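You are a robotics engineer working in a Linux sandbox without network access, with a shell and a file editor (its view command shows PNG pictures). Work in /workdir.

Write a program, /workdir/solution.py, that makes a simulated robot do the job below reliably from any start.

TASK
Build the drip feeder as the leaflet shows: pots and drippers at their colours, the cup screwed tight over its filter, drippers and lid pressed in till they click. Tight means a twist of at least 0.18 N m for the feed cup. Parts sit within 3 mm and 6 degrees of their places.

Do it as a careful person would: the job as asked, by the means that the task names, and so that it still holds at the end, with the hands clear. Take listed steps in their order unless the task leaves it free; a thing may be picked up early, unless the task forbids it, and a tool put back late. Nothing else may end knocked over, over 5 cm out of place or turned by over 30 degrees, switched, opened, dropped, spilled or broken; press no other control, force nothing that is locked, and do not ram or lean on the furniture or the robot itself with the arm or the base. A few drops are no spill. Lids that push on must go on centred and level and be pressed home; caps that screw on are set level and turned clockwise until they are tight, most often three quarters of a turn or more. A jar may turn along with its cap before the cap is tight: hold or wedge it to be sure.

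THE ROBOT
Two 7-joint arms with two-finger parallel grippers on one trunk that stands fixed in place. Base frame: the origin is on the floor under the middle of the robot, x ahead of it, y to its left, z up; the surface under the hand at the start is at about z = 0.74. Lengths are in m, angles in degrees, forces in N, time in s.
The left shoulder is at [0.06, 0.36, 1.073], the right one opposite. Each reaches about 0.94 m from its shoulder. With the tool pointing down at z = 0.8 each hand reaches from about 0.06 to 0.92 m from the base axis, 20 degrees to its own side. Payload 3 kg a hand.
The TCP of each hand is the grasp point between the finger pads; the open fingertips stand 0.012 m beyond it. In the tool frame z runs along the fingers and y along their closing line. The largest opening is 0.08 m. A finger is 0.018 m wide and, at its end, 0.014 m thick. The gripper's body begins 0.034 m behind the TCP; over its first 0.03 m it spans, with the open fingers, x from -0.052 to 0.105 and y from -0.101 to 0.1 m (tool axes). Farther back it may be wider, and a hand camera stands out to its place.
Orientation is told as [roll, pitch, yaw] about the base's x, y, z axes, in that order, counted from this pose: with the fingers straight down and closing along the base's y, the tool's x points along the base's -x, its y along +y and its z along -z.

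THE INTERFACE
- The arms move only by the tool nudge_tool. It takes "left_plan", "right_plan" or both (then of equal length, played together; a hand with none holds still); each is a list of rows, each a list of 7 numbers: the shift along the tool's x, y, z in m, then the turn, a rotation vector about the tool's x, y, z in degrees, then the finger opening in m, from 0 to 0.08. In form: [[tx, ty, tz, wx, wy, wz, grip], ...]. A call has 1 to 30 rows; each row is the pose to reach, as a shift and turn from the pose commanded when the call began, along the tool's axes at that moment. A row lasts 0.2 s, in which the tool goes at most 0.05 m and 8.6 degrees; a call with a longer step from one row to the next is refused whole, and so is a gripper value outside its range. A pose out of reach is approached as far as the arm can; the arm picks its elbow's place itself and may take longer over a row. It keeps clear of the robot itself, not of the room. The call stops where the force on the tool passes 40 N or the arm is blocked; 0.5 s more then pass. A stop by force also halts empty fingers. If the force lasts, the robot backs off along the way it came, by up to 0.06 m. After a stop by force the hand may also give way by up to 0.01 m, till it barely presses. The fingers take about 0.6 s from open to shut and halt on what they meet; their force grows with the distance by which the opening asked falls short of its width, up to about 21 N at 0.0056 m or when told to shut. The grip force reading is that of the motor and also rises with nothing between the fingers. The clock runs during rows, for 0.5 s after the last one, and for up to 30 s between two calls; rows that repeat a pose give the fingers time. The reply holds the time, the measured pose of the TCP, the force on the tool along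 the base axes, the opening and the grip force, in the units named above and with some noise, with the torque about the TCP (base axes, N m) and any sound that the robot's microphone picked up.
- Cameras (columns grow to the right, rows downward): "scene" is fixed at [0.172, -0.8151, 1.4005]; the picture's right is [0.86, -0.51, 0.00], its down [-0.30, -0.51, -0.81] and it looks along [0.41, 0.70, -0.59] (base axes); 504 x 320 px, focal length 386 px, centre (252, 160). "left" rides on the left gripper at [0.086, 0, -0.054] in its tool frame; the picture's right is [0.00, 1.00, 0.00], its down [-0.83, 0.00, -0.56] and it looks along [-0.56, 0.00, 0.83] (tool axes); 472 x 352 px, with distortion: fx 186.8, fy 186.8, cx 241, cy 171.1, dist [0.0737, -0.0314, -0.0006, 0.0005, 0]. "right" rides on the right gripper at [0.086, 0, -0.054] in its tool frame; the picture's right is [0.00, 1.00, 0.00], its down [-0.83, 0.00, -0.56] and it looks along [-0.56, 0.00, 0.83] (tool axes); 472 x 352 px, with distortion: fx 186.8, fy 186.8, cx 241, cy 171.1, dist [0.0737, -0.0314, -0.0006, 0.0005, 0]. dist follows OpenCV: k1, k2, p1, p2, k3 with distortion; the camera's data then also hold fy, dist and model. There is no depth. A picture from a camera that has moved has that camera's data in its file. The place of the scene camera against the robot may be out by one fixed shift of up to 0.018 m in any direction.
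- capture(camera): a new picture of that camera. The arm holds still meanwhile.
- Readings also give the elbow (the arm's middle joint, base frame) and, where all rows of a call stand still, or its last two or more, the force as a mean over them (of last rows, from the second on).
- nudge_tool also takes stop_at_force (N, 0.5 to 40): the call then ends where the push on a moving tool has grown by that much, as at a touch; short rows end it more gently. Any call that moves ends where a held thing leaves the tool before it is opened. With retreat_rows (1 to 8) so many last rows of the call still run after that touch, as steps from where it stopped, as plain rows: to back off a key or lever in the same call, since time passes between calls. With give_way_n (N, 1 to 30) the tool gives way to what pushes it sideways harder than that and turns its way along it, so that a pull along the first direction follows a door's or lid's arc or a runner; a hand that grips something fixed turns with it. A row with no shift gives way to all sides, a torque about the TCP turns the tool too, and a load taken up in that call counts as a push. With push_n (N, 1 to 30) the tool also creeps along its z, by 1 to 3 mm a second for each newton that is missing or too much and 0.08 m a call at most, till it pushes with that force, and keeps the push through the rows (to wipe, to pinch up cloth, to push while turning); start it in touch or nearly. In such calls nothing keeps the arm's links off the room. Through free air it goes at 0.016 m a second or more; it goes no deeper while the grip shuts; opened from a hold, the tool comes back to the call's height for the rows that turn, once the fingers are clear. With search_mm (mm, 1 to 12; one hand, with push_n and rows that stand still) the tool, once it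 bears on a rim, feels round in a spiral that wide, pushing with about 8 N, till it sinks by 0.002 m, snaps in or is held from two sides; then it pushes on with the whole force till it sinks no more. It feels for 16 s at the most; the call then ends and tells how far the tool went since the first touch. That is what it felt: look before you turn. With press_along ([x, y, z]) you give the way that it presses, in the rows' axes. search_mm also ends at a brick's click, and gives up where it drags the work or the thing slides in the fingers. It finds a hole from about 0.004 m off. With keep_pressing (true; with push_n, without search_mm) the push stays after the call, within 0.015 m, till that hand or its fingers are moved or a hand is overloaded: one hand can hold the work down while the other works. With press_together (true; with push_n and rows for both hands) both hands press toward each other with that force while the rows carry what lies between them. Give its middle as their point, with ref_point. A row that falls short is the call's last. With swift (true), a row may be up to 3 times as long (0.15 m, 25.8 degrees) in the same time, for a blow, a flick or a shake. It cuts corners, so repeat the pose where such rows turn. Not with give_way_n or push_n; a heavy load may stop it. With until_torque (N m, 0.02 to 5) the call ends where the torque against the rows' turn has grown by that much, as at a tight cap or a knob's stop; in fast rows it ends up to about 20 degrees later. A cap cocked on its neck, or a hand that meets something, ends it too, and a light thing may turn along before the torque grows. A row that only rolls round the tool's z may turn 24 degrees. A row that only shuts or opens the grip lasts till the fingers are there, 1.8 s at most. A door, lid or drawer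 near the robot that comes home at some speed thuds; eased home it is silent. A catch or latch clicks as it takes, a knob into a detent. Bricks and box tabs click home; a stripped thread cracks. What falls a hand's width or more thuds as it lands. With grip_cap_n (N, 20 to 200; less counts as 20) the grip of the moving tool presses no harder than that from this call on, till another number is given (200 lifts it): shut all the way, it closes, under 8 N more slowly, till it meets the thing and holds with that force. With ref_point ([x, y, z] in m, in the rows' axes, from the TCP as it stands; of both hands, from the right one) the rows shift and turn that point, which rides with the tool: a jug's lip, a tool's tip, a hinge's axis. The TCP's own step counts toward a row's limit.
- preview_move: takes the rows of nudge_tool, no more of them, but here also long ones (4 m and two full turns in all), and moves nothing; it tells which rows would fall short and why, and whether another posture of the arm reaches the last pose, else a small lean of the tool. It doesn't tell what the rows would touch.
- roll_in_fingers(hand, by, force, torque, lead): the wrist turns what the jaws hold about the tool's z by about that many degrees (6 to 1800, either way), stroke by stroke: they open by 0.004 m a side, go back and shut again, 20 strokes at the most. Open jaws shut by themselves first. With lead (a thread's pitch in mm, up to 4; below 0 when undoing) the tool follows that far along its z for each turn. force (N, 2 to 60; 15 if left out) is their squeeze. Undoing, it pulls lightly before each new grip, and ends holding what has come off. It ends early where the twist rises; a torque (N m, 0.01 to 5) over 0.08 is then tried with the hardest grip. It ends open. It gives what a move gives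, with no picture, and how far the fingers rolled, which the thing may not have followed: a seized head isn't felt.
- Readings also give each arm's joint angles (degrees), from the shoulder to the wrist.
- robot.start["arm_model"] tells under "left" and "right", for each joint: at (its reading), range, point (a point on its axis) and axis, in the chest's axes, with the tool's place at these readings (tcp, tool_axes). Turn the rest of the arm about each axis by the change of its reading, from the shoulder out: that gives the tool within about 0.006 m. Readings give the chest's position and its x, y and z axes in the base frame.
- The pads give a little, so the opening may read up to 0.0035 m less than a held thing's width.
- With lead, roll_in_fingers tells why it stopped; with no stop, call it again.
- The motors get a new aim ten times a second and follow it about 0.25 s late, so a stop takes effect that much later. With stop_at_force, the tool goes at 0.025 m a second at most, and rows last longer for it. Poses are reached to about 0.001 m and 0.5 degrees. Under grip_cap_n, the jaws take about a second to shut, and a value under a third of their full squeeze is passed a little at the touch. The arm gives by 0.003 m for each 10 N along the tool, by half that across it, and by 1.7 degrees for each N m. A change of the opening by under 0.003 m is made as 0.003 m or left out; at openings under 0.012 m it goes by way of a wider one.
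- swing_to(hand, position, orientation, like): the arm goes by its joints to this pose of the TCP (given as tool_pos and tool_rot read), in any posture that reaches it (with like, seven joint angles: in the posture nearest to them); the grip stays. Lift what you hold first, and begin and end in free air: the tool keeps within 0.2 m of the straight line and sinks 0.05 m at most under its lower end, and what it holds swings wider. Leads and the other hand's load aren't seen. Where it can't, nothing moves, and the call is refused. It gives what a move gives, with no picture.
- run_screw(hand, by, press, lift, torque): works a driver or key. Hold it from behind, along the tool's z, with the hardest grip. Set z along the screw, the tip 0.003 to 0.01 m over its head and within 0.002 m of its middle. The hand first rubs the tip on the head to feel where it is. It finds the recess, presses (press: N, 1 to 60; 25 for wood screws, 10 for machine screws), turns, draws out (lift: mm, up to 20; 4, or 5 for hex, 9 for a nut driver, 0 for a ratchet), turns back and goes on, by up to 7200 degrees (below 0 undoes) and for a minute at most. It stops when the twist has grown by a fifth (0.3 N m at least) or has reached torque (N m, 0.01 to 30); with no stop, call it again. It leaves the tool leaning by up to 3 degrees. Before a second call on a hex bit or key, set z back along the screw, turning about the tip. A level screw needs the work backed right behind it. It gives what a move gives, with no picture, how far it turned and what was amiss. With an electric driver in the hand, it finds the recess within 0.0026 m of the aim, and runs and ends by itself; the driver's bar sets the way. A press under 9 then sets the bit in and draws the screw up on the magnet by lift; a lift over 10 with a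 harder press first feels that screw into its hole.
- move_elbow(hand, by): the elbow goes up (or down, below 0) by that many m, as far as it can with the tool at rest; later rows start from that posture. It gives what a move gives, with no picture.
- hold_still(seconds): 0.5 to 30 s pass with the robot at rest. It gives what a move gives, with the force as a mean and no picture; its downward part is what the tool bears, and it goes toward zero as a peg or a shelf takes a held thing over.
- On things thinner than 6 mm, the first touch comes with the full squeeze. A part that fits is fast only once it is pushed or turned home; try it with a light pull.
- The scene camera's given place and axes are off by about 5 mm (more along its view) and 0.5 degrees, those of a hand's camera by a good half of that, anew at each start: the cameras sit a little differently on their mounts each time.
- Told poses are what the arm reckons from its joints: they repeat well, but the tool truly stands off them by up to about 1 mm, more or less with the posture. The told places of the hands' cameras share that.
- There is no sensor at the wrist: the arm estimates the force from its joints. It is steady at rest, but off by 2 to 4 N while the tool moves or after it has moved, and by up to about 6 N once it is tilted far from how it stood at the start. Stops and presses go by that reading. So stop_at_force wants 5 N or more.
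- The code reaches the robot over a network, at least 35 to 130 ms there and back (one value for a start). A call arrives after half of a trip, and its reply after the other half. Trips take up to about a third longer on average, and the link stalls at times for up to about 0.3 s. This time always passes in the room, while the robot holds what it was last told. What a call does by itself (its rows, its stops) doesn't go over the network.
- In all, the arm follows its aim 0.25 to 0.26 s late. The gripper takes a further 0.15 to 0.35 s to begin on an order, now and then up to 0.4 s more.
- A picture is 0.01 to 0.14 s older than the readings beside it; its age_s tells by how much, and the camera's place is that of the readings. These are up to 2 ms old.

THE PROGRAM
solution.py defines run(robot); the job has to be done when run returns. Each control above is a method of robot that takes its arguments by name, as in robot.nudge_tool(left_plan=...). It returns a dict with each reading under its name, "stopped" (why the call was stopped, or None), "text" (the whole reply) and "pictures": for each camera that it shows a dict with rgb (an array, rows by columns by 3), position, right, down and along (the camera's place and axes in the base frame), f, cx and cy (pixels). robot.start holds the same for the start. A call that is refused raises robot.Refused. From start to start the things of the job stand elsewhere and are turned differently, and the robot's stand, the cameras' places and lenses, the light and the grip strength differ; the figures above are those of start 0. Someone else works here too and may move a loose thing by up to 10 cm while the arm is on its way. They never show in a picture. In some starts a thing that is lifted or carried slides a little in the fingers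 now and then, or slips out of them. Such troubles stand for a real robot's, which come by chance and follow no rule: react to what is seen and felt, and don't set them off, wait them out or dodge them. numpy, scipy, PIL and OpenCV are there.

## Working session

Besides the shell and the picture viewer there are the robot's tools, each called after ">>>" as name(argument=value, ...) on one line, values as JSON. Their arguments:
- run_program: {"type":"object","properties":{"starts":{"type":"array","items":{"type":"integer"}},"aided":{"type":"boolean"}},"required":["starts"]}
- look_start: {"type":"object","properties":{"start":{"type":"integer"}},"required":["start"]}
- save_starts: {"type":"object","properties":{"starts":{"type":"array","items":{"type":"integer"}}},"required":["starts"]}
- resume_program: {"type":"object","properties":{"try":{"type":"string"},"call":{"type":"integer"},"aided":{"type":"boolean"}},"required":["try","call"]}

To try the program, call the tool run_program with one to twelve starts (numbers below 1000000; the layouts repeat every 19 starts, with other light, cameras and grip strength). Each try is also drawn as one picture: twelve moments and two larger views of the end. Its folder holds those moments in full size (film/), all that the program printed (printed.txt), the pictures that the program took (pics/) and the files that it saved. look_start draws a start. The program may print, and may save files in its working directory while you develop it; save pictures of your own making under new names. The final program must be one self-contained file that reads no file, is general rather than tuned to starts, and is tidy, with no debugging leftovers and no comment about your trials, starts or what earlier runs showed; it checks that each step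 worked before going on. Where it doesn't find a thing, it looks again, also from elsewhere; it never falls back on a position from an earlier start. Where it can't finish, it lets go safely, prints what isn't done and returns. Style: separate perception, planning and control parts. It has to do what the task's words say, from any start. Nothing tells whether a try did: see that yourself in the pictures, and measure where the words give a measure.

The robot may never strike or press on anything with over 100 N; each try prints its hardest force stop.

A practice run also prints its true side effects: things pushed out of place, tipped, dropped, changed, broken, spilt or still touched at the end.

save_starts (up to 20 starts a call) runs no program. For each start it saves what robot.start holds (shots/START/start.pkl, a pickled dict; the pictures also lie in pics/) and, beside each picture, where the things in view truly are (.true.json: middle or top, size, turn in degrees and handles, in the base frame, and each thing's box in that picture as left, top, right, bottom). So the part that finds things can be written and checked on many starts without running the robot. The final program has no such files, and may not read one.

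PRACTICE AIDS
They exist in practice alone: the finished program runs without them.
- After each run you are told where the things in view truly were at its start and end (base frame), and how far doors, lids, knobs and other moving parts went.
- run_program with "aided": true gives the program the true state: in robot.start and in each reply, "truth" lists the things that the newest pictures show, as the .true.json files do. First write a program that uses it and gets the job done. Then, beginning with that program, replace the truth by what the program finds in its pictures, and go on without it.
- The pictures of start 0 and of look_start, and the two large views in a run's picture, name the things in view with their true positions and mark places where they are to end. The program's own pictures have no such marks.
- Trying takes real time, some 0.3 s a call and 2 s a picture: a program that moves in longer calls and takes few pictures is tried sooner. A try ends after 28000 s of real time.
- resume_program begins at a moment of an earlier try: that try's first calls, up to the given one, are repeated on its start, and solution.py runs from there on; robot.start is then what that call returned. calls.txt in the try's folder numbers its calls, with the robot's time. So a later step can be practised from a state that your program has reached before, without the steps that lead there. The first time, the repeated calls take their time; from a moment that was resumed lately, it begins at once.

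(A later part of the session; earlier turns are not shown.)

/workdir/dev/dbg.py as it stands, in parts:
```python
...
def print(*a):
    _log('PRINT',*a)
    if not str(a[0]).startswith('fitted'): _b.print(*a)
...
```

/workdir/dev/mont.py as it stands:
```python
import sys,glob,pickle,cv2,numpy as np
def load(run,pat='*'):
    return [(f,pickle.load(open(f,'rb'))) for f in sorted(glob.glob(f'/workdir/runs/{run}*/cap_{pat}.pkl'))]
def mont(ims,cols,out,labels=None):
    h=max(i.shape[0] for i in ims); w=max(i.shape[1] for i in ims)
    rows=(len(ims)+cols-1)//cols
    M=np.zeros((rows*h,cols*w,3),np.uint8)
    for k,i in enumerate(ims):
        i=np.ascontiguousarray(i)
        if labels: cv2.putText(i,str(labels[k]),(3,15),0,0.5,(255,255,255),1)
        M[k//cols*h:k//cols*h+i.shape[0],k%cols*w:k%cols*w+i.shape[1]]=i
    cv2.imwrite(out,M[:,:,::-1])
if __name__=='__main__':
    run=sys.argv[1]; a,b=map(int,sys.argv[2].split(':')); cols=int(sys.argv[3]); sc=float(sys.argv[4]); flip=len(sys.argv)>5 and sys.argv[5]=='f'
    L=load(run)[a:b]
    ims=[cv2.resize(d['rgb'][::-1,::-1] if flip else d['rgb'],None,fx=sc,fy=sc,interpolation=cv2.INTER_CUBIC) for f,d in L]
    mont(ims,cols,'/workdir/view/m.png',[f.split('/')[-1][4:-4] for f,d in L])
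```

```bash
cd /workdir; grep -v "remeasure board" runs/015_start1/log.txt | grep -v "stop_at_force.*\[\]$" | cut -c1-250
```

```text
[26 27s] calibrate [2.2, 0.0, 5.1] [-0.25, 0.02, 0.29] 0.85 [598.0, -99.8, 773.5] [1.0800000429153442, 1.0499999523162842, 0.9300000071525574]
[48 55s] calibrate [-5.2, 2.6, -5.9] [-0.08, 0.32, 0.12] 0.95 [597.5, -99.3, 772.9] [1.059999942779541, 1.0700000524520874, 1.059999942779541]
[48 55s]  search rail (np.float64(0.87), [0.753, -0.099, 0.767], 0, 'ERR[0.3, 0.5, 0.6] tilt 0.0/0')
[48 55s]  search cup (np.float64(0.86), [0.618, -0.451, 0.794], 0, 'ERR[0.9, -0.1, 0.2] tilt 0.1/0')
[48 55s]  search red pot (np.float64(0.73), [0.531, -0.328, 0.788], 0, 'ERR[-0.3, -0.2, 0.5] tilt 0.0/0')
[48 55s]  search green pot (np.float64(0.82), [0.56, 0.12, 0.789], 0, 'ERR[-0.4, 0.1, 1.9] tilt 0.1/0')
[48 55s]  search yellow pot (np.float64(0.76), [0.528, 0.245, 0.787], 0, 'ERR[0.1, 1.0, -0.1] tilt 0.0/0')
[48 55s]  search lid (np.float64(0.95), [0.742, 0.149, 0.763], 0, 'ERR[1.1, 0.3, -0.1] tilt 0.0/0')
[48 55s]  search red dripper (np.float64(0.82), [0.687, 0.181, 0.757], 77, 'ERR[0.8, -0.0, 0.3] tilt 77.0/77')
[48 55s]  search green dripper (np.float64(0.87), [0.472, -0.415, 0.748], 77, 'ERR[1.1, -1.1, -0.1] tilt 77.0/77')
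[48 55s]  search yellow dripper (np.float64(0.73), [0.677, -0.338, 0.758], 77, 'ERR[0.0, 0.5, 0.5] tilt 77.0/77')
[48 55s]  search filter (np.float64(0.88), [0.625, 0.243, 0.764], 0, 'ERR[1.1, 0.7, -0.5] tilt 0.0/0')
[48 55s] PLAN red pot right c1.6 tilt10 lean10 w54/68 final=True 2.0s
[55 77s]   settle red pot 0.0 0.0 [0.0, 0.0, -0.5] ERR[-61.3, 9.8, 0.0] tilt 0.0/0
[55 77s] PRINT red pot: it is no longer where it was
[64 85s]  search red pot (np.float64(0.74), [0.594, -0.338, 0.787], 0, 'ERR[1.7, -0.4, -0.1] tilt 0.0/0')
[64 85s] PLAN red pot right c1.5 tilt10 lean10 w54/68 final=True 1.9s
[69 92s]   settle red pot 0.94 0.0 [-1.6, 0.1, 0.7] ERR[0.1, -0.2, 0.6] tilt 0.0/0
[73 96s]   settle red pot 0.93 0.0 [-0.0, 0.0, 0.2] ERR[0.0, -0.2, 0.8] tilt 0.0/0
[85 112s]   held red pot shares [np.float64(0.62), np.float64(0.62)] d [-0.5, 0.2, -0.9] [0.2, -0.5, 0.1] ERR[0.4, 0.1, 1.2] tilt 0.8/0
[91 120s]   held red pot shares [np.float64(0.77), np.float64(0.76)] d [0.3, 0.0, -0.2] [-0.2, 0.2, -0.0] ERR[0.4, 0.5, 1.4] tilt 0.4/1
[91 120s]   remeasure stand True 0.84 0.71 [1.2, -0.5, 0.5] [-0.0, -0.1, 0.3] [598.7, -99.7, 773.4]
[97 126s]   held red pot shares [np.float64(0.68), np.float64(0.68)] d [0.8, 0.1, -0.5] [-0.2, 1.0, -0.0] ERR[0.1, 0.6, 2.5] tilt 1.1/1
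[97 126s]   remeasure stand True 0.9 0.5 [0.4, 0.2, 0.3] [-0.1, -0.0, 0.0] [599.0, -99.5, 773.7]
[100 132s]     nudge_tool {'stop_at_force': 7.0} [0.5833, -0.0152, 0.8098] [-1.3, 0.5, 1.1] 0.0528 ["stopped in row 11 (right hand): the force on the tool changed by as much as was asked; the commanded pose now lies on the row's line, as far along as
[107 139s]   seated red pot False 0.42 0.05 [-4.0, 2.9, 6.0] 1.1 ERR[-0.1, 0.4, 0.6] tilt 0.1/0
[116 150s]   remeasure stand True 0.89 3.27 [-0.7, -0.2, -0.5] [0.0, -0.0, -0.2] [598.4, -99.7, 773.3]
[116 150s]   seated red pot True 0.63 0.22 [1.0, -0.4, 1.9] 1.8 ERR[-0.6, 0.3, 0.2] tilt 0.1/0
[116 150s] PRINT fitted the red pot
[116 150s] PLAN green pot left c1.0 tilt0 lean0 w54/68 final=True 2.5s
[124 164s]   settle green pot 0.96 0.0 [-0.5, 2.2, -1.3] ERR[-0.9, 2.4, 0.6] tilt 0.0/0
[130 170s]   settle green pot 0.89 0.0 [-0.1, 0.1, 0.5] ERR[-1.1, 2.5, 1.1] tilt 0.0/0
[143 188s]   held green pot shares [np.float64(0.6), np.float64(0.57)] d [-1.6, -0.4, -0.0] [0.3, -0.5, 0.0] ERR[-1.3, 2.5, 1.4] tilt 0.5/0
[149 195s]   held green pot shares [np.float64(0.8), np.float64(0.8)] d [0.2, 0.1, -0.2] [-0.2, 0.2, -0.0] ERR[-0.8, 0.9, 1.7] tilt 0.3/0
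[149 195s]   remeasure stand True 0.94 1.13 [-1.2, 0.9, -0.1] [0.2, 0.1, -0.1] [597.1, -98.8, 773.1]
[155 202s]   held green pot shares [np.float64(0.78), np.float64(0.77)] d [0.3, -0.1, -0.4] [-0.1, 0.3, 0.0] ERR[-0.9, 0.7, 1.8] tilt 0.3/1
[155 202s]   remeasure stand True 0.71 0.61 [0.0, -0.3, 0.1] [-0.1, 0.1, -0.0] [597.2, -99.1, 773.3]
[163 213s]   seated green pot True 0.94 0.11 [0.4, -0.3, 0.2] 1.7 ERR[-0.6, 0.9, 0.3] tilt 0.1/0
[163 213s] PRINT fitted the green pot
[163 213s] PLAN yellow pot right c1.1 tilt0 lean0 w54/68 final=True 2.5s
[171 227s]   settle yellow pot 0.82 0.0 [-1.0, -0.3, 0.6] ERR[-0.9, 0.7, 0.5] tilt 0.0/0
[175 230s]   settle yellow pot 0.78 0.0 [-0.4, -0.2, 1.2] ERR[-1.2, 0.5, 1.7] tilt 0.1/0
[184 244s]   held yellow pot shares [np.float64(0.83), np.float64(0.82)] d [-0.6, -0.0, -0.6] [-0.1, -0.2, 0.0] ERR[-1.5, 0.6, 2.3] tilt 0.2/0
[191 253s]   held yellow pot shares [np.float64(0.84), np.float64(0.84)] d [0.3, 0.1, -0.1] [-0.1, -0.2, -0.0] ERR[-1.6, -0.3, 2.2] tilt 0.2/0
[191 253s]   remeasure stand True 0.72 0.66 [0.8, 0.0, -0.1] [-0.0, -0.4, -0.1] [598.0, -99.1, 773.2]
[197 259s]   held yellow pot shares [np.float64(0.76), np.float64(0.75)] d [0.5, 0.2, -0.5] [0.2, 0.5, -0.0] ERR[-0.8, -1.3, 2.2] tilt 0.9/0
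[197 259s]   remeasure stand True 0.82 0.61 [-0.5, -0.4, 0.2] [0.1, -0.1, 0.2] [597.5, -99.5, 773.4]
[200 264s]     nudge_tool {'stop_at_force': 7.0} [0.5818, -0.185, 0.81] [0.7, -1.1, 1.6] 0.0528 ["stopped in row 10 (right hand): the force on the tool changed by as much as was asked; the commanded pose now lies on the row's line, as far along as th
[210 277s]   seated yellow pot True 0.6 0.07 [0.3, 0.1, 1.7] 1.3 ERR[-0.4, -0.6, 0.0] tilt 0.4/0
[210 277s] PRINT fitted the yellow pot
[210 277s] PLAN rail right c0.0 tilt0 lean0 w16/30 final=True 1.7s
[217 287s]   settle rail 0.75 0.0 [0.4, -0.7, 0.2] ERR[0.7, -0.2, 0.8] tilt 0.1/0
[222 292s]   settle rail 0.65 0.0 [0.1, -0.2, 0.2] ERR[0.7, -0.4, 1.0] tilt 0.1/0
[235 310s]   held rail shares [np.float64(0.42), np.float64(0.42)] d [0.3, -0.1, 0.1] [-0.0, -0.9, -0.1] ERR[1.1, -0.8, 0.4] tilt 1.0/0
[240 314s]   held rail shares [np.float64(0.45), np.float64(0.45)] d [-0.4, -0.1, 0.1] [-0.0, -0.2, -0.0] ERR[0.4, -0.7, 0.2] tilt 0.4/1
[240 314s]   remeasure stand True 0.75 0.51 [-2.3, -1.0, -0.2] [0.0, 0.0, 0.0] [595.2, -100.5, 773.2]
[244 318s]   held rail shares [np.float64(0.42), np.float64(0.41)] d [-0.4, -0.1, 0.1] [-0.0, -0.2, -0.1] ERR[0.4, -1.1, 0.4] tilt 0.4/1
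[244 318s]   remeasure stand True 0.64 0.42 [-1.0, -0.0, 0.1] [-0.0, 0.1, 0.1] [594.2, -100.5, 773.3]
[248 324s]     nudge_tool {'stop_at_force': 7.0} [0.6213, -0.1005, 0.8866] [-0.5, -0.1, 1.2] 0.0148 ["stopped in row 7 (right hand): the force on the tool changed by as much as was asked; the commanded pose now lies on the row's line, as far along as
[249 326s]     nudge_tool {'stop_at_force': 7.0} [0.6213, -0.1003, 0.8862] [0.9, 0.1, 1.8] 0.0148 ["stopped in row 3 (right hand): the force on the tool changed by as much as was asked; the commanded pose now lies on the row's line, as far along as t
[250 330s]     nudge_tool {'push_n': 9.0} [0.6226, -0.0996, 0.8799] [-0.3, 1.2, 2.9] 0.0148 ['the right tool went since the first touch: [0.0011, 0.0008, -0.0061]', 'stopped in row 3 (right hand): it sank and bears again, or is held from two sides; t
[250 330s] PRINT rail: it stuck 5 mm over its seat
[258 339s]   held rail shares [np.float64(0.37), np.float64(0.48)] d [0.1, -0.1, -0.1] [1.9, -1.8, -0.1] ERR[0.9, -1.3, 0.2] tilt 2.2/2
[258 339s]   remeasure stand True 0.81 0.54 [1.2, -0.1, -0.4] [-0.0, 0.0, -0.0] [595.4, -100.6, 772.9]
[262 343s]   held rail shares [np.float64(0.36), np.float64(0.46)] d [0.2, -0.0, -0.0] [1.9, -1.6, -0.1] ERR[1.2, -0.9, 0.7] tilt 0.8/1
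[262 343s]   remeasure stand True 0.69 0.45 [-1.0, 0.3, 0.4] [-0.0, -0.0, -0.0] [594.4, -100.3, 773.3]
[264 346s]     nudge_tool {'stop_at_force': 7.0} [0.6214, -0.1002, 0.8859] [1.6, 0.8, 2.1] 0.0148 ["stopped in row 6 (right hand): the force on the tool changed by as much as was asked; the commanded pose now lies on the row's line, as far along as t
[265 348s]     nudge_tool {'stop_at_force': 7.0} [0.6216, -0.1, 0.8857] [1.2, -0.2, 0.5] 0.0148 ["stopped in row 4 (right hand): the force on the tool changed by as much as was asked; the commanded pose now lies on the row's line, as far along as the
[266 352s]     nudge_tool {'push_n': 9.0} [0.6249, -0.0994, 0.8742] [0.5, 0.6, 2.9] 0.0148 ['the right tool went since the first touch: [0.0028, 0.0004, -0.0111]', 'stopped in row 3 (right hand): it sank and bears again, or is held from two sides; th
[274 361s]   seated rail False 0.72 0.82 [4.0, -0.4, 0.3] 0.4 ERR[-4.1, -0.4, 0.4] tilt 0.3/1
[283 374s]   remeasure stand True 0.79 1.66 [3.9, 0.1, -0.0] [0.0, 0.2, 0.0] [598.3, -100.2, 773.2]
[283 374s]   seated rail True 0.77 2.34 [-0.8, 0.3, -0.3] 0.6 ERR[0.1, -0.4, 0.3] tilt 0.1/1
[283 374s] PRINT fitted the rail
[283 374s] PLAN red dripper left c5.8 tilt37 lean40 w21/27 final=True 2.5s
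[291 389s]   settle red dripper 0.93 0.0 [-2.2, 1.5, 0.4] ERR[-1.4, 1.5, 0.7] tilt 77.0/77
[297 395s]   settle red dripper 0.88 0.0 [-0.0, -0.0, 0.4] ERR[-1.4, 1.5, 1.1] tilt 77.0/77
[307 409s]   held red dripper shares [np.float64(0.9), np.float64(0.91)] d [-0.5, -0.6, -1.5] [0.3, 0.9, 0.0] ERR[-1.5, 1.7, 0.9] tilt 77.9/77
[314 417s]   held red dripper shares [np.float64(0.71), np.float64(0.72)] d [0.2, -0.1, -0.3] [-0.2, -0.4, 0.3] ERR[-0.9, 4.2, 0.3] tilt 0.4/0
[314 417s]   remeasure rail True 0.79 0.75 [-0.8, 4.5, -0.7] [0.0, -0.2, -0.1] ERR[-0.7, 4.1, -0.3] tilt 0.3/1
[318 421s]   held red dripper shares [np.float64(0.74), np.float64(0.74)] d [0.3, -0.0, -0.3] [-0.2, -0.4, 0.2] ERR[-1.1, 3.9, -0.7] tilt 0.6/0
[318 421s]   remeasure rail True 0.64 0.55 [-0.5, -0.5, -0.2] [-0.2, -0.4, 0.1] ERR[-1.3, 3.6, -0.3] tilt 0.7/1
[322 427s]     nudge_tool {'stop_at_force': 7.0} [0.5977, -0.0102, 0.9169] [2.9, -2.5, -0.1] 0.0208 ["stopped in row 8 (left hand): the force on the tool changed by as much as was asked; the commanded pose now lies on the row's line, as far along as 
[323 429s]     nudge_tool {'stop_at_force': 7.0} [0.598, -0.0101, 0.9164] [2.5, -2.3, 1.2] 0.0208 ["stopped in row 4 (left hand): the force on the tool changed by as much as was asked; the commanded pose now lies on the row's line, as far along as th
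[324 438s]     nudge_tool {'push_n': 9.0} [0.5996, -0.0103, 0.8924] [2.8, -0.9, 2.1] 0.0208 ['the left tool went since the first touch: [0.0009, -0.0002, -0.0018]', 'stopped in row 3 (left hand): it sank and bears again, or is held from two sides; th
[335 461s]     nudge_tool {'stop_at_force': 26.0} [0.5968, -0.0124, 0.906] [-6.9, 4.9, 23.3] 0.0 ['heard: snap']
[345 473s]   seated red dripper False 0.82 0.09 [-2.6, -3.1, 2.5] 0.7 ERR[-0.3, 3.6, -1.0] tilt 0.7/1
[354 483s]   remeasure rail True 0.8 2.26 [0.8, -3.0, -0.4] [-0.2, -0.3, -0.2] ERR[0.4, 0.6, -0.5] tilt 1.0/1
[354 483s]   seated red dripper True 0.72 0.23 [-0.4, -0.2, -1.3] 1.5 ERR[0.7, 0.7, -1.6] tilt 1.0/1
[354 483s] PRINT fitted the red dripper
[354 483s] PLAN green dripper right c4.7 tilt37 lean40 w21/35 final=True 2.5s
[362 497s]   settle green dripper 0.73 0.0 [-0.4, 0.3, 0.8] ERR[0.6, -0.7, 0.6] tilt 77.0/77
[368 504s]   settle green dripper 0.68 0.0 [-0.3, -0.3, 0.1] ERR[0.4, -1.0, 0.7] tilt 77.0/77
[380 520s]   held green dripper shares [np.float64(0.83), np.float64(0.86)] d [-0.7, -0.0, -1.0] [0.0, -0.7, -0.0] ERR[-0.3, -1.4, 1.2] tilt 76.4/77
[386 527s]   held green dripper shares [np.float64(0.65), np.float64(0.53)] d [-2.1, -0.0, 2.0] [-0.2, -2.4, 0.2] ERR[-2.4, 1.6, 0.7] tilt 1.5/2
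[386 527s]   remeasure rail True 0.69 0.39 [-0.0, -1.4, 1.0] [0.5, 0.2, 0.2] ERR[0.4, -0.8, 0.5] tilt 0.9/1
[390 530s]   held green dripper shares [np.float64(0.64), np.float64(0.63)] d [-0.7, -0.0, 1.3] [-0.1, -1.8, 0.1] ERR[-0.8, 0.1, -0.5] tilt 1.4/4
[390 530s]   remeasure rail True 0.57 0.43 [-0.0, 0.6, -0.3] [-0.0, -0.3, 0.1] ERR[0.3, -0.2, 0.3] tilt 1.1/1
[393 536s]     nudge_tool {'stop_at_force': 7.0} [0.6001, -0.103, 0.918] [-2.0, -0.7, -0.3] 0.0208 ["stopped in row 9 (right hand): the force on the tool changed by as much as was asked; the commanded pose now lies on the row's line, as far along as 
[409 566s]     nudge_tool {'stop_at_force': 26.0} [0.5973, -0.1, 0.9069] [-8.0, -5.0, 28.2] 0.0 ['heard: snap']
[416 574s]   seated green dripper True 0.85 0.09 [1.3, 1.5, -1.7] 1.4 ERR[-0.7, -0.2, -0.6] tilt 1.1/1
[416 574s] PRINT fitted the green dripper
[416 574s] PLAN yellow dripper right c3.4 tilt37 lean40 w21/35 final=True 2.6s
[422 584s]   settle yellow dripper 0.69 0.0 [-0.3, 0.1, -0.1] ERR[-0.2, 0.6, 0.4] tilt 77.0/77
[428 590s]   settle yellow dripper 0.65 0.0 [0.2, 0.2, 0.2] ERR[-0.1, 0.8, 0.6] tilt 77.0/77
[439 605s]   held yellow dripper shares [np.float64(0.82), np.float64(0.78)] d [0.5, 0.0, -1.0] [0.1, 2.6, -0.2] ERR[-0.2, 0.4, 0.7] tilt 79.7/77
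[444 613s]   held yellow dripper shares [np.float64(0.73), np.float64(0.74)] d [-1.0, 0.0, 1.6] [-0.2, -2.9, 0.2] ERR[-1.7, 0.4, -0.3] tilt 2.7/2
[444 613s]   remeasure rail True 0.73 0.53 [0.1, -0.2, 0.1] [-0.1, 0.0, -0.1] ERR[-0.6, -0.4, 0.4] tilt 1.1/1
[450 619s]   held yellow dripper shares [np.float64(0.7), np.float64(0.72)] d [-1.1, 0.0, 2.0] [-0.0, -2.4, 0.0] ERR[-1.7, 1.2, -0.5] tilt 1.8/1
[450 619s]   remeasure rail True 0.53 0.38 [-0.1, -0.2, 0.1] [0.2, -0.1, -0.1] ERR[-0.8, -0.7, 0.5] tilt 1.2/1
[452 622s]     nudge_tool {'stop_at_force': 7.0} [0.5995, -0.1898, 0.9188] [-1.7, 0.4, 0.2] 0.0208 ["stopped in row 7 (right hand): the force on the tool changed by as much as was asked; the commanded pose now lies on the row's line, as far along as 
[453 624s]     nudge_tool {'stop_at_force': 7.0} [0.5996, -0.1892, 0.9174] [-1.5, -0.1, 0.6] 0.0208 ["stopped in row 4 (right hand): the force on the tool changed by as much as was asked; the commanded pose now lies on the row's line, as far along as
[454 635s]     nudge_tool {'push_n': 9.0} [0.5988, -0.1891, 0.8933] [-0.8, -1.7, 2.7] 0.0208 ['the right tool went since the first touch: [-0.0006, -0.0003, -0.0022]', 'stopped in row 3 (right hand): it sank and bears again, or is held from two sides
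[464 653s]     nudge_tool {'stop_at_force': 7.0} [0.5962, -0.1862, 0.9082] [-0.1, 0.1, 0.2] 0.0 ["stopped in row 7 (right hand): the force on the tool changed by as much as was asked; the commanded pose now lies on the row's line, as far along as the
[466 658s]     nudge_tool {'stop_at_force': 26.0} [0.5968, -0.186, 0.9066] [-9.0, -4.9, 29.2] 0.0 ['heard: snap']
[476 670s]   seated yellow dripper True 0.82 0.09 [-0.2, 0.1, 1.8] 2.1 ERR[0.0, -0.6, -1.0] tilt 1.2/1
[476 670s] PRINT fitted the yellow dripper
[476 670s] PLAN filter left c0.0 tilt0 lean0 w34/48 final=True 2.7s
[483 684s]   settle filter 0.93 0.0 [-2.4, 0.9, 0.3] ERR[-1.3, 1.6, -0.2] tilt 0.0/0
[487 687s]   settle filter 0.88 0.0 [-0.3, 0.1, 0.3] ERR[-1.6, 1.7, 0.1] tilt 0.0/0
[497 702s]   held filter shares [np.float64(0.62), np.float64(0.63)] d [-2.1, -0.0, -0.3] [-0.1, -0.7, -0.0] ERR[-1.3, 1.0, 0.2] tilt 0.7/0
[502 708s]   held filter shares [np.float64(0.61), np.float64(0.54)] d [-0.2, -0.1, 0.3] [0.4, -0.7, 0.0] ERR[1.0, 0.4, -0.0] tilt 2.1/1
[502 708s]   remeasure rail True 0.87 0.72 [-0.3, 0.3, -0.1] [-0.1, 0.1, 0.1] ERR[-0.1, -0.3, 0.4] tilt 1.1/1
[508 714s]   held filter shares [np.float64(0.67), np.float64(0.68)] d [0.4, 0.1, -0.1] [-0.3, -0.2, -0.0] ERR[0.5, -0.2, 0.3] tilt 1.1/1
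[508 714s]   remeasure rail True 0.75 0.45 [0.1, -0.5, 0.1] [-0.1, 0.1, 0.0] ERR[0.1, -0.8, 0.4] tilt 1.0/1
[512 721s]     nudge_tool {'stop_at_force': 7.0} [0.6554, -0.1008, 0.8993] [2.4, 0.2, 2.4] 0.0333 ["stopped in row 11 (left hand): the force on the tool changed by as much as was asked; the commanded pose now lies on the row's line, as far along as t
[513 722s]     nudge_tool {'stop_at_force': 7.0} [0.6552, -0.1007, 0.8994] [1.3, 0.3, 1.6] 0.0333 ["stopped in row 3 (left hand): the force on the tool changed by as much as was asked; the commanded pose now lies on the row's line, as far along as th
[514 740s]     nudge_tool {'push_n': 9.0} [0.655, -0.1013, 0.8989] [3.6, 0.3, 6.3] 0.0333 ['the left tool went since the first touch: [-0.0008, -0.0008, -0.0002]']
[514 740s] PRINT filter: it stuck 4 mm over its seat
[521 748s]   held filter shares [np.float64(0.65), np.float64(0.66)] d [-0.3, -0.1, -0.0] [0.3, -0.9, 0.0] ERR[-0.1, 0.3, 0.6] tilt 1.7/0
[521 748s]   remeasure rail True 0.89 0.74 [-0.3, 0.3, -0.1] [-0.0, 0.0, -0.0] ERR[-0.2, 0.5, 0.3] tilt 1.0/1
[525 752s]   held filter shares [np.float64(0.69), np.float64(0.71)] d [-0.2, -0.1, -0.0] [0.3, -0.6, 0.0] ERR[0.6, 0.3, 0.6] tilt 1.0/0
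[525 752s]   remeasure rail True 0.71 0.44 [-0.2, -0.1, 0.3] [-0.0, 0.1, 0.0] ERR[-0.4, 0.4, 0.5] tilt 0.9/1
[537 769s]   seated filter True 0.92 0.17 [-0.8, 0.3, 0.7] 0.3 ERR[-0.3, 0.3, 0.4] tilt 0.9/1
[537 769s] PRINT fitted the filter
[537 769s] PLAN cup right c0.0 tilt0 lean0 w58/72 final=True 2.4s
[545 785s]   settle cup 0.85 0.0 [-0.1, -0.0, -0.2] ERR[0.8, -0.1, 0.0] tilt 0.1/0
[551 791s]   settle cup 0.82 0.0 [-0.0, 0.1, 0.0] ERR[0.7, -0.0, 0.1] tilt 0.2/0
[563 808s]   held cup shares [np.float64(0.61), np.float64(0.58)] d [0.7, 0.6, -0.3] [0.0, 0.0, -0.0] ERR[0.4, 0.3, 0.5] tilt 0.1/0
[567 811s]   held cup shares [np.float64(0.57), np.float64(0.49)] d [0.0, 0.0, 0.1] [-0.0, 0.2, 0.0] ERR[0.2, 0.1, -0.2] tilt 0.7/1
[567 811s]   remeasure rail True 0.9 0.55 [0.6, 0.1, 0.0] [-0.0, -0.1, 0.0] ERR[0.2, 0.5, 0.6] tilt 1.0/1
[573 818s]   held cup shares [np.float64(0.55), np.float64(0.52)] d [0.1, 0.1, -0.0] [-0.0, 0.2, 0.0] ERR[0.4, 0.5, 0.3] tilt 0.9/1
[573 818s]   remeasure rail True 0.8 0.48 [0.1, 0.1, 0.1] [-0.0, 0.0, 0.0] ERR[0.3, 0.6, 0.7] tilt 1.0/1
[580 856s]     roll_in_fingers {'by': 360} [0.6561, -0.1002, 0.956] [0.3, -1.4, 0.6] 0.0725 ['fingers rolled: 360.0', 'strokes: 3']
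[581 893s]     roll_in_fingers {'by': 360} [0.6559, -0.1003, 0.9538] [-1.5, 0.7, 0.6] 0.0725 ['fingers rolled: 319.0', 'strokes: 4', 'stopped: the twist at the wrist rose to the torque asked for']
[591 905s]   seated cup True 0.82 0.42 [-0.5, 0.3, -0.9] 0.5 ERR[0.6, 0.5, 0.9] tilt 1.0/1
[591 905s] PRINT fitted the cup
[591 905s] PLAN lid left c0.4 tilt0 lean0 w18/32 final=True 1.7s
[599 920s]   settle lid 0.98 0.0 [-2.4, 0.4, 0.5] ERR[-1.3, 0.7, 0.4] tilt 0.0/0
[605 926s]   settle lid 0.94 0.0 [0.2, -0.2, 0.1] ERR[-1.2, 0.5, 0.5] tilt 0.0/0
[619 944s]   held lid shares [np.float64(0.82), np.float64(0.83)] d [-0.1, -0.1, 0.4] [0.0, -2.5, -0.0] ERR[-1.2, 0.2, -0.4] tilt 2.9/1
[624 950s]   held lid shares [np.float64(0.82), np.float64(0.84)] d [-0.1, 0.0, 0.2] [-0.0, -0.5, 0.0] ERR[0.8, -0.5, -0.2] tilt 1.4/2
[624 950s]   remeasure cup True 0.91 0.42 [0.4, -0.4, -0.4] [-0.0, -0.1, -0.0] ERR[0.9, 0.2, 0.5] tilt 1.0/1
[628 954s]   held lid shares [np.float64(0.8), np.float64(0.8)] d [0.2, -0.1, -0.0] [0.4, -0.3, 0.0] ERR[-0.2, -0.3, 0.6] tilt 1.0/2
[628 954s]   remeasure cup True 0.7 0.23 [0.8, 0.1, -0.6] [0.0, -0.5, -0.0] ERR[1.4, 0.2, -0.1] tilt 1.5/1
[630 958s]     nudge_tool {'stop_at_force': 7.0} [0.657, -0.1006, 0.9872] [0.6, 0.9, 1.6] 0.0169 ["stopped in row 8 (left hand): the force on the tool changed by as much as was asked; the commanded pose now lies on the row's line, as far along as the
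[632 963s]     nudge_tool {'stop_at_force': 25.0} [0.6573, -0.1007, 0.9854] [-0.2, 1.8, 14.9] 0.0169 ['heard: snap']
[643 977s]   seated lid True 0.95 0.3 [-0.7, -0.4, 1.6] 1.8 ERR[0.1, 0.1, -0.9] tilt 1.5/1
[643 977s] PRINT fitted the lid
[665 1005s]   remeasure stand True 0.87 3.23 [-0.3, 0.1, -0.5] [-0.1, 0.1, -0.1] [598.0, -100.1, 772.7]
[665 1005s]   seated red pot True 0.77 0.47 [1.2, 0.1, 1.3] 1.7 ERR[-0.7, 0.9, -0.3] tilt 0.0/0
[665 1005s]   seated green pot True 0.86 0.53 [0.2, 0.0, 1.8] 0.8 ERR[0.2, -0.1, -0.3] tilt 0.0/0
[665 1005s]   seated yellow pot True 0.92 0.57 [-0.4, 0.3, 1.4] 0.6 ERR[0.1, -0.1, -0.3] tilt 0.0/0
[665 1005s]   seated rail True 0.86 2.43 [-1.1, -0.2, 0.3] 1.2 ERR[1.0, 0.9, -0.3] tilt 0.0/1
[665 1005s]   seated red dripper True 0.72 0.39 [0.7, 0.8, -0.8] 4.2 ERR[0.2, 0.9, -0.5] tilt 0.0/1
[665 1005s]   seated green dripper True 0.69 0.42 [-0.7, -0.1, -0.4] 1.2 ERR[1.1, 0.9, -0.5] tilt 0.0/1
[665 1005s]   seated yellow dripper True 0.72 0.47 [-0.9, -0.3, 0.6] 1.2 ERR[1.0, 0.9, -0.5] tilt 0.0/1
[665 1005s]   seated cup True 0.51 0.72 [-1.3, -0.6, 2.6] 2.4 ERR[2.1, 0.9, -0.5] tilt 0.0/1
[665 1005s]   seated lid False 0.39 0.32 [-5.0, -0.7, 2.6] 18.8 ERR[2.1, 0.9, -1.3] tilt 0.0/1
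[665 1005s] PRINT the lid is not seen in its seat at the end
[667 1009s] END real 940
```

View /workdir/runs/015_start1/film.png

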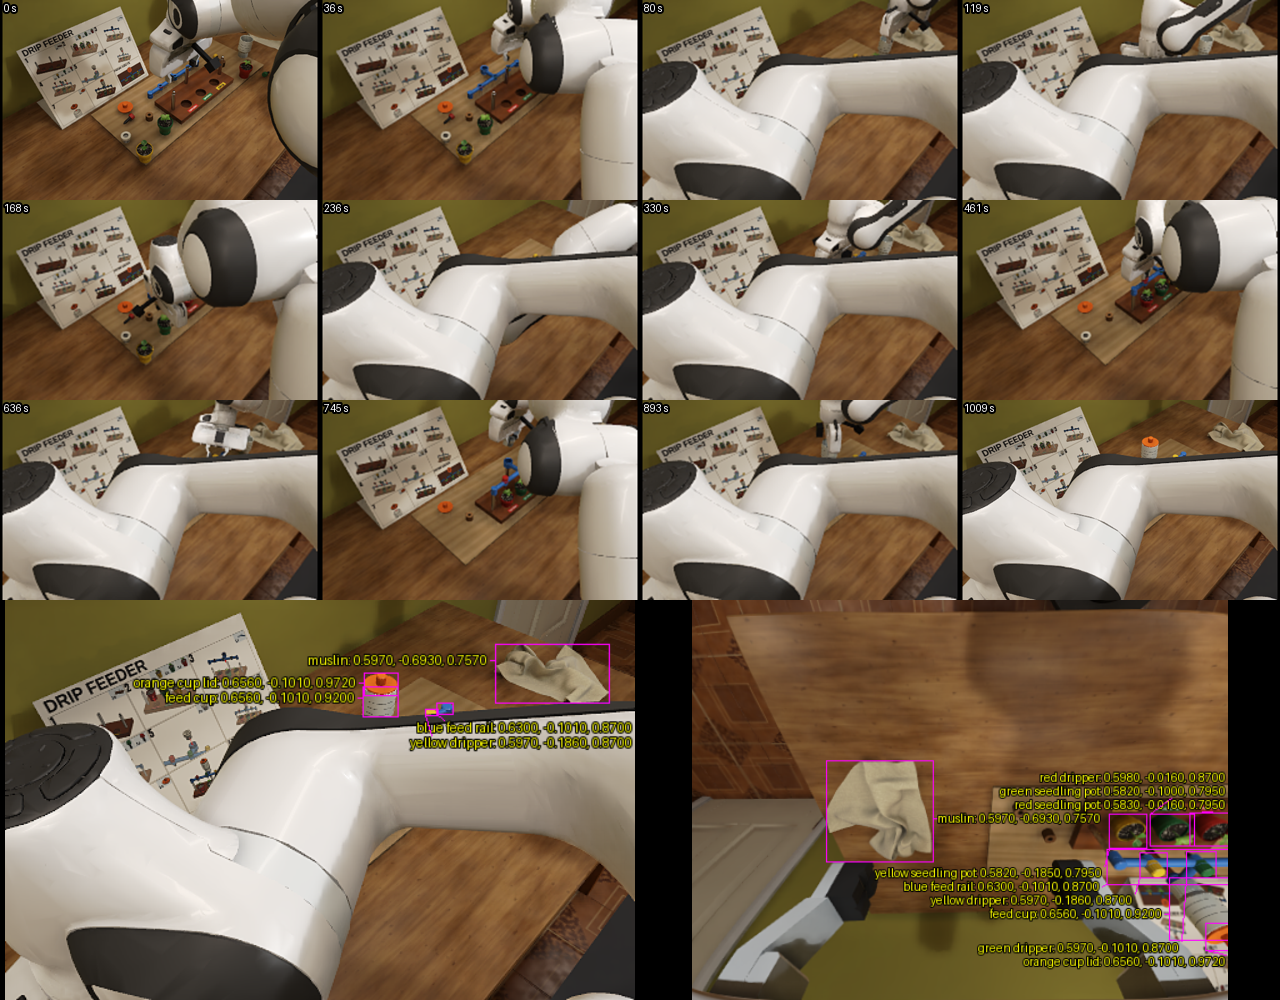

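```bash
cd /workdir; cat > dev/fm.py <<'E'
import sys,glob,cv2,numpy as np
from mont import mont
run=sys.argv[1]; cols=int(sys.argv[2]); fs=[]
for a in sys.argv[3:]: fs+=sorted(glob.glob(f'/workdir/runs/{run}/fit_{a}*.jpg'))
print([f.split('/')[-1] for f in fs])
ims=[cv2.imread(f)[:640,:,::-1] for f in fs]
if cols>2: ims=[cv2.resize(i,None,fx=2/cols,fy=2/cols,interpolation=cv2.INTER_AREA) for i in ims]
mont(ims,cols,'/workdir/view/m.png',[f.split('/')[-1] for f in fs])
E
ls runs/015_start1/ | grep -E "fit_(2[34]|10)"; cd dev; python3 fm.py 015_start1 2 '239_base' '243_base' '106_seat' '313_base'; sed -n 60,110p ../runs/015_start1/calls.txt | cut -c1-110
```

```text
fit_106_seatredpot.jpg
fit_234_held.jpg
fit_239_base.jpg
fit_239_held.jpg
fit_243_base.jpg
fit_243_held.jpg
['fit_239_base.jpg', 'fit_243_base.jpg', 'fit_106_seatredpot.jpg', 'fit_313_base.jpg']
60 81.4 s nudge_tool
61 83.3 s swing_to
62 84.2 s nudge_tool
63 84.3 s capture
64 85.2 s nudge_tool
65 88.7 s swing_to
66 90.0 s nudge_tool
67 90.8 s nudge_tool
68 90.9 s capture
69 91.8 s nudge_tool
70 93.7 s nudge_tool
71 94.6 s nudge_tool
72 94.7 s capture
73 95.5 s nudge_tool
74 96.9 s nudge_tool
75 100.0 s nudge_tool
76 101.8 s nudge_tool
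77 103.6 s nudge_tool
78 104.8 s nudge_tool
79 106.1 s nudge_tool
80 107.9 s nudge_tool
81 109.1 s nudge_tool
82 110.3 s nudge_tool
83 111.2 s nudge_tool
84 111.3 s capture
85 112.1 s nudge_tool
86 113.4 s swing_to
87 117.0 s swing_to
88 118.0 s swing_to
89 118.8 s nudge_tool
90 119.0 s capture
91 119.8 s nudge_tool
92 121.9 s nudge_tool
93 123.2 s nudge_tool
94 124.4 s nudge_tool
95 125.2 s nudge_tool
96 125.4 s capture
97 126.2 s nudge_tool
98 127.6 s nudge_tool
99 128.8 s nudge_tool
100 131.6 s nudge_tool
101 132.7 s nudge_tool
102 134.5 s nudge_tool
103 136.3 s nudge_tool
104 137.5 s nudge_tool
105 138.4 s nudge_tool
106 138.5 s capture
107 139.3 s nudge_tool
108 142.5 s swing_to
109 143.7 s nudge_tool
110 144.5 s nudge_tool
```

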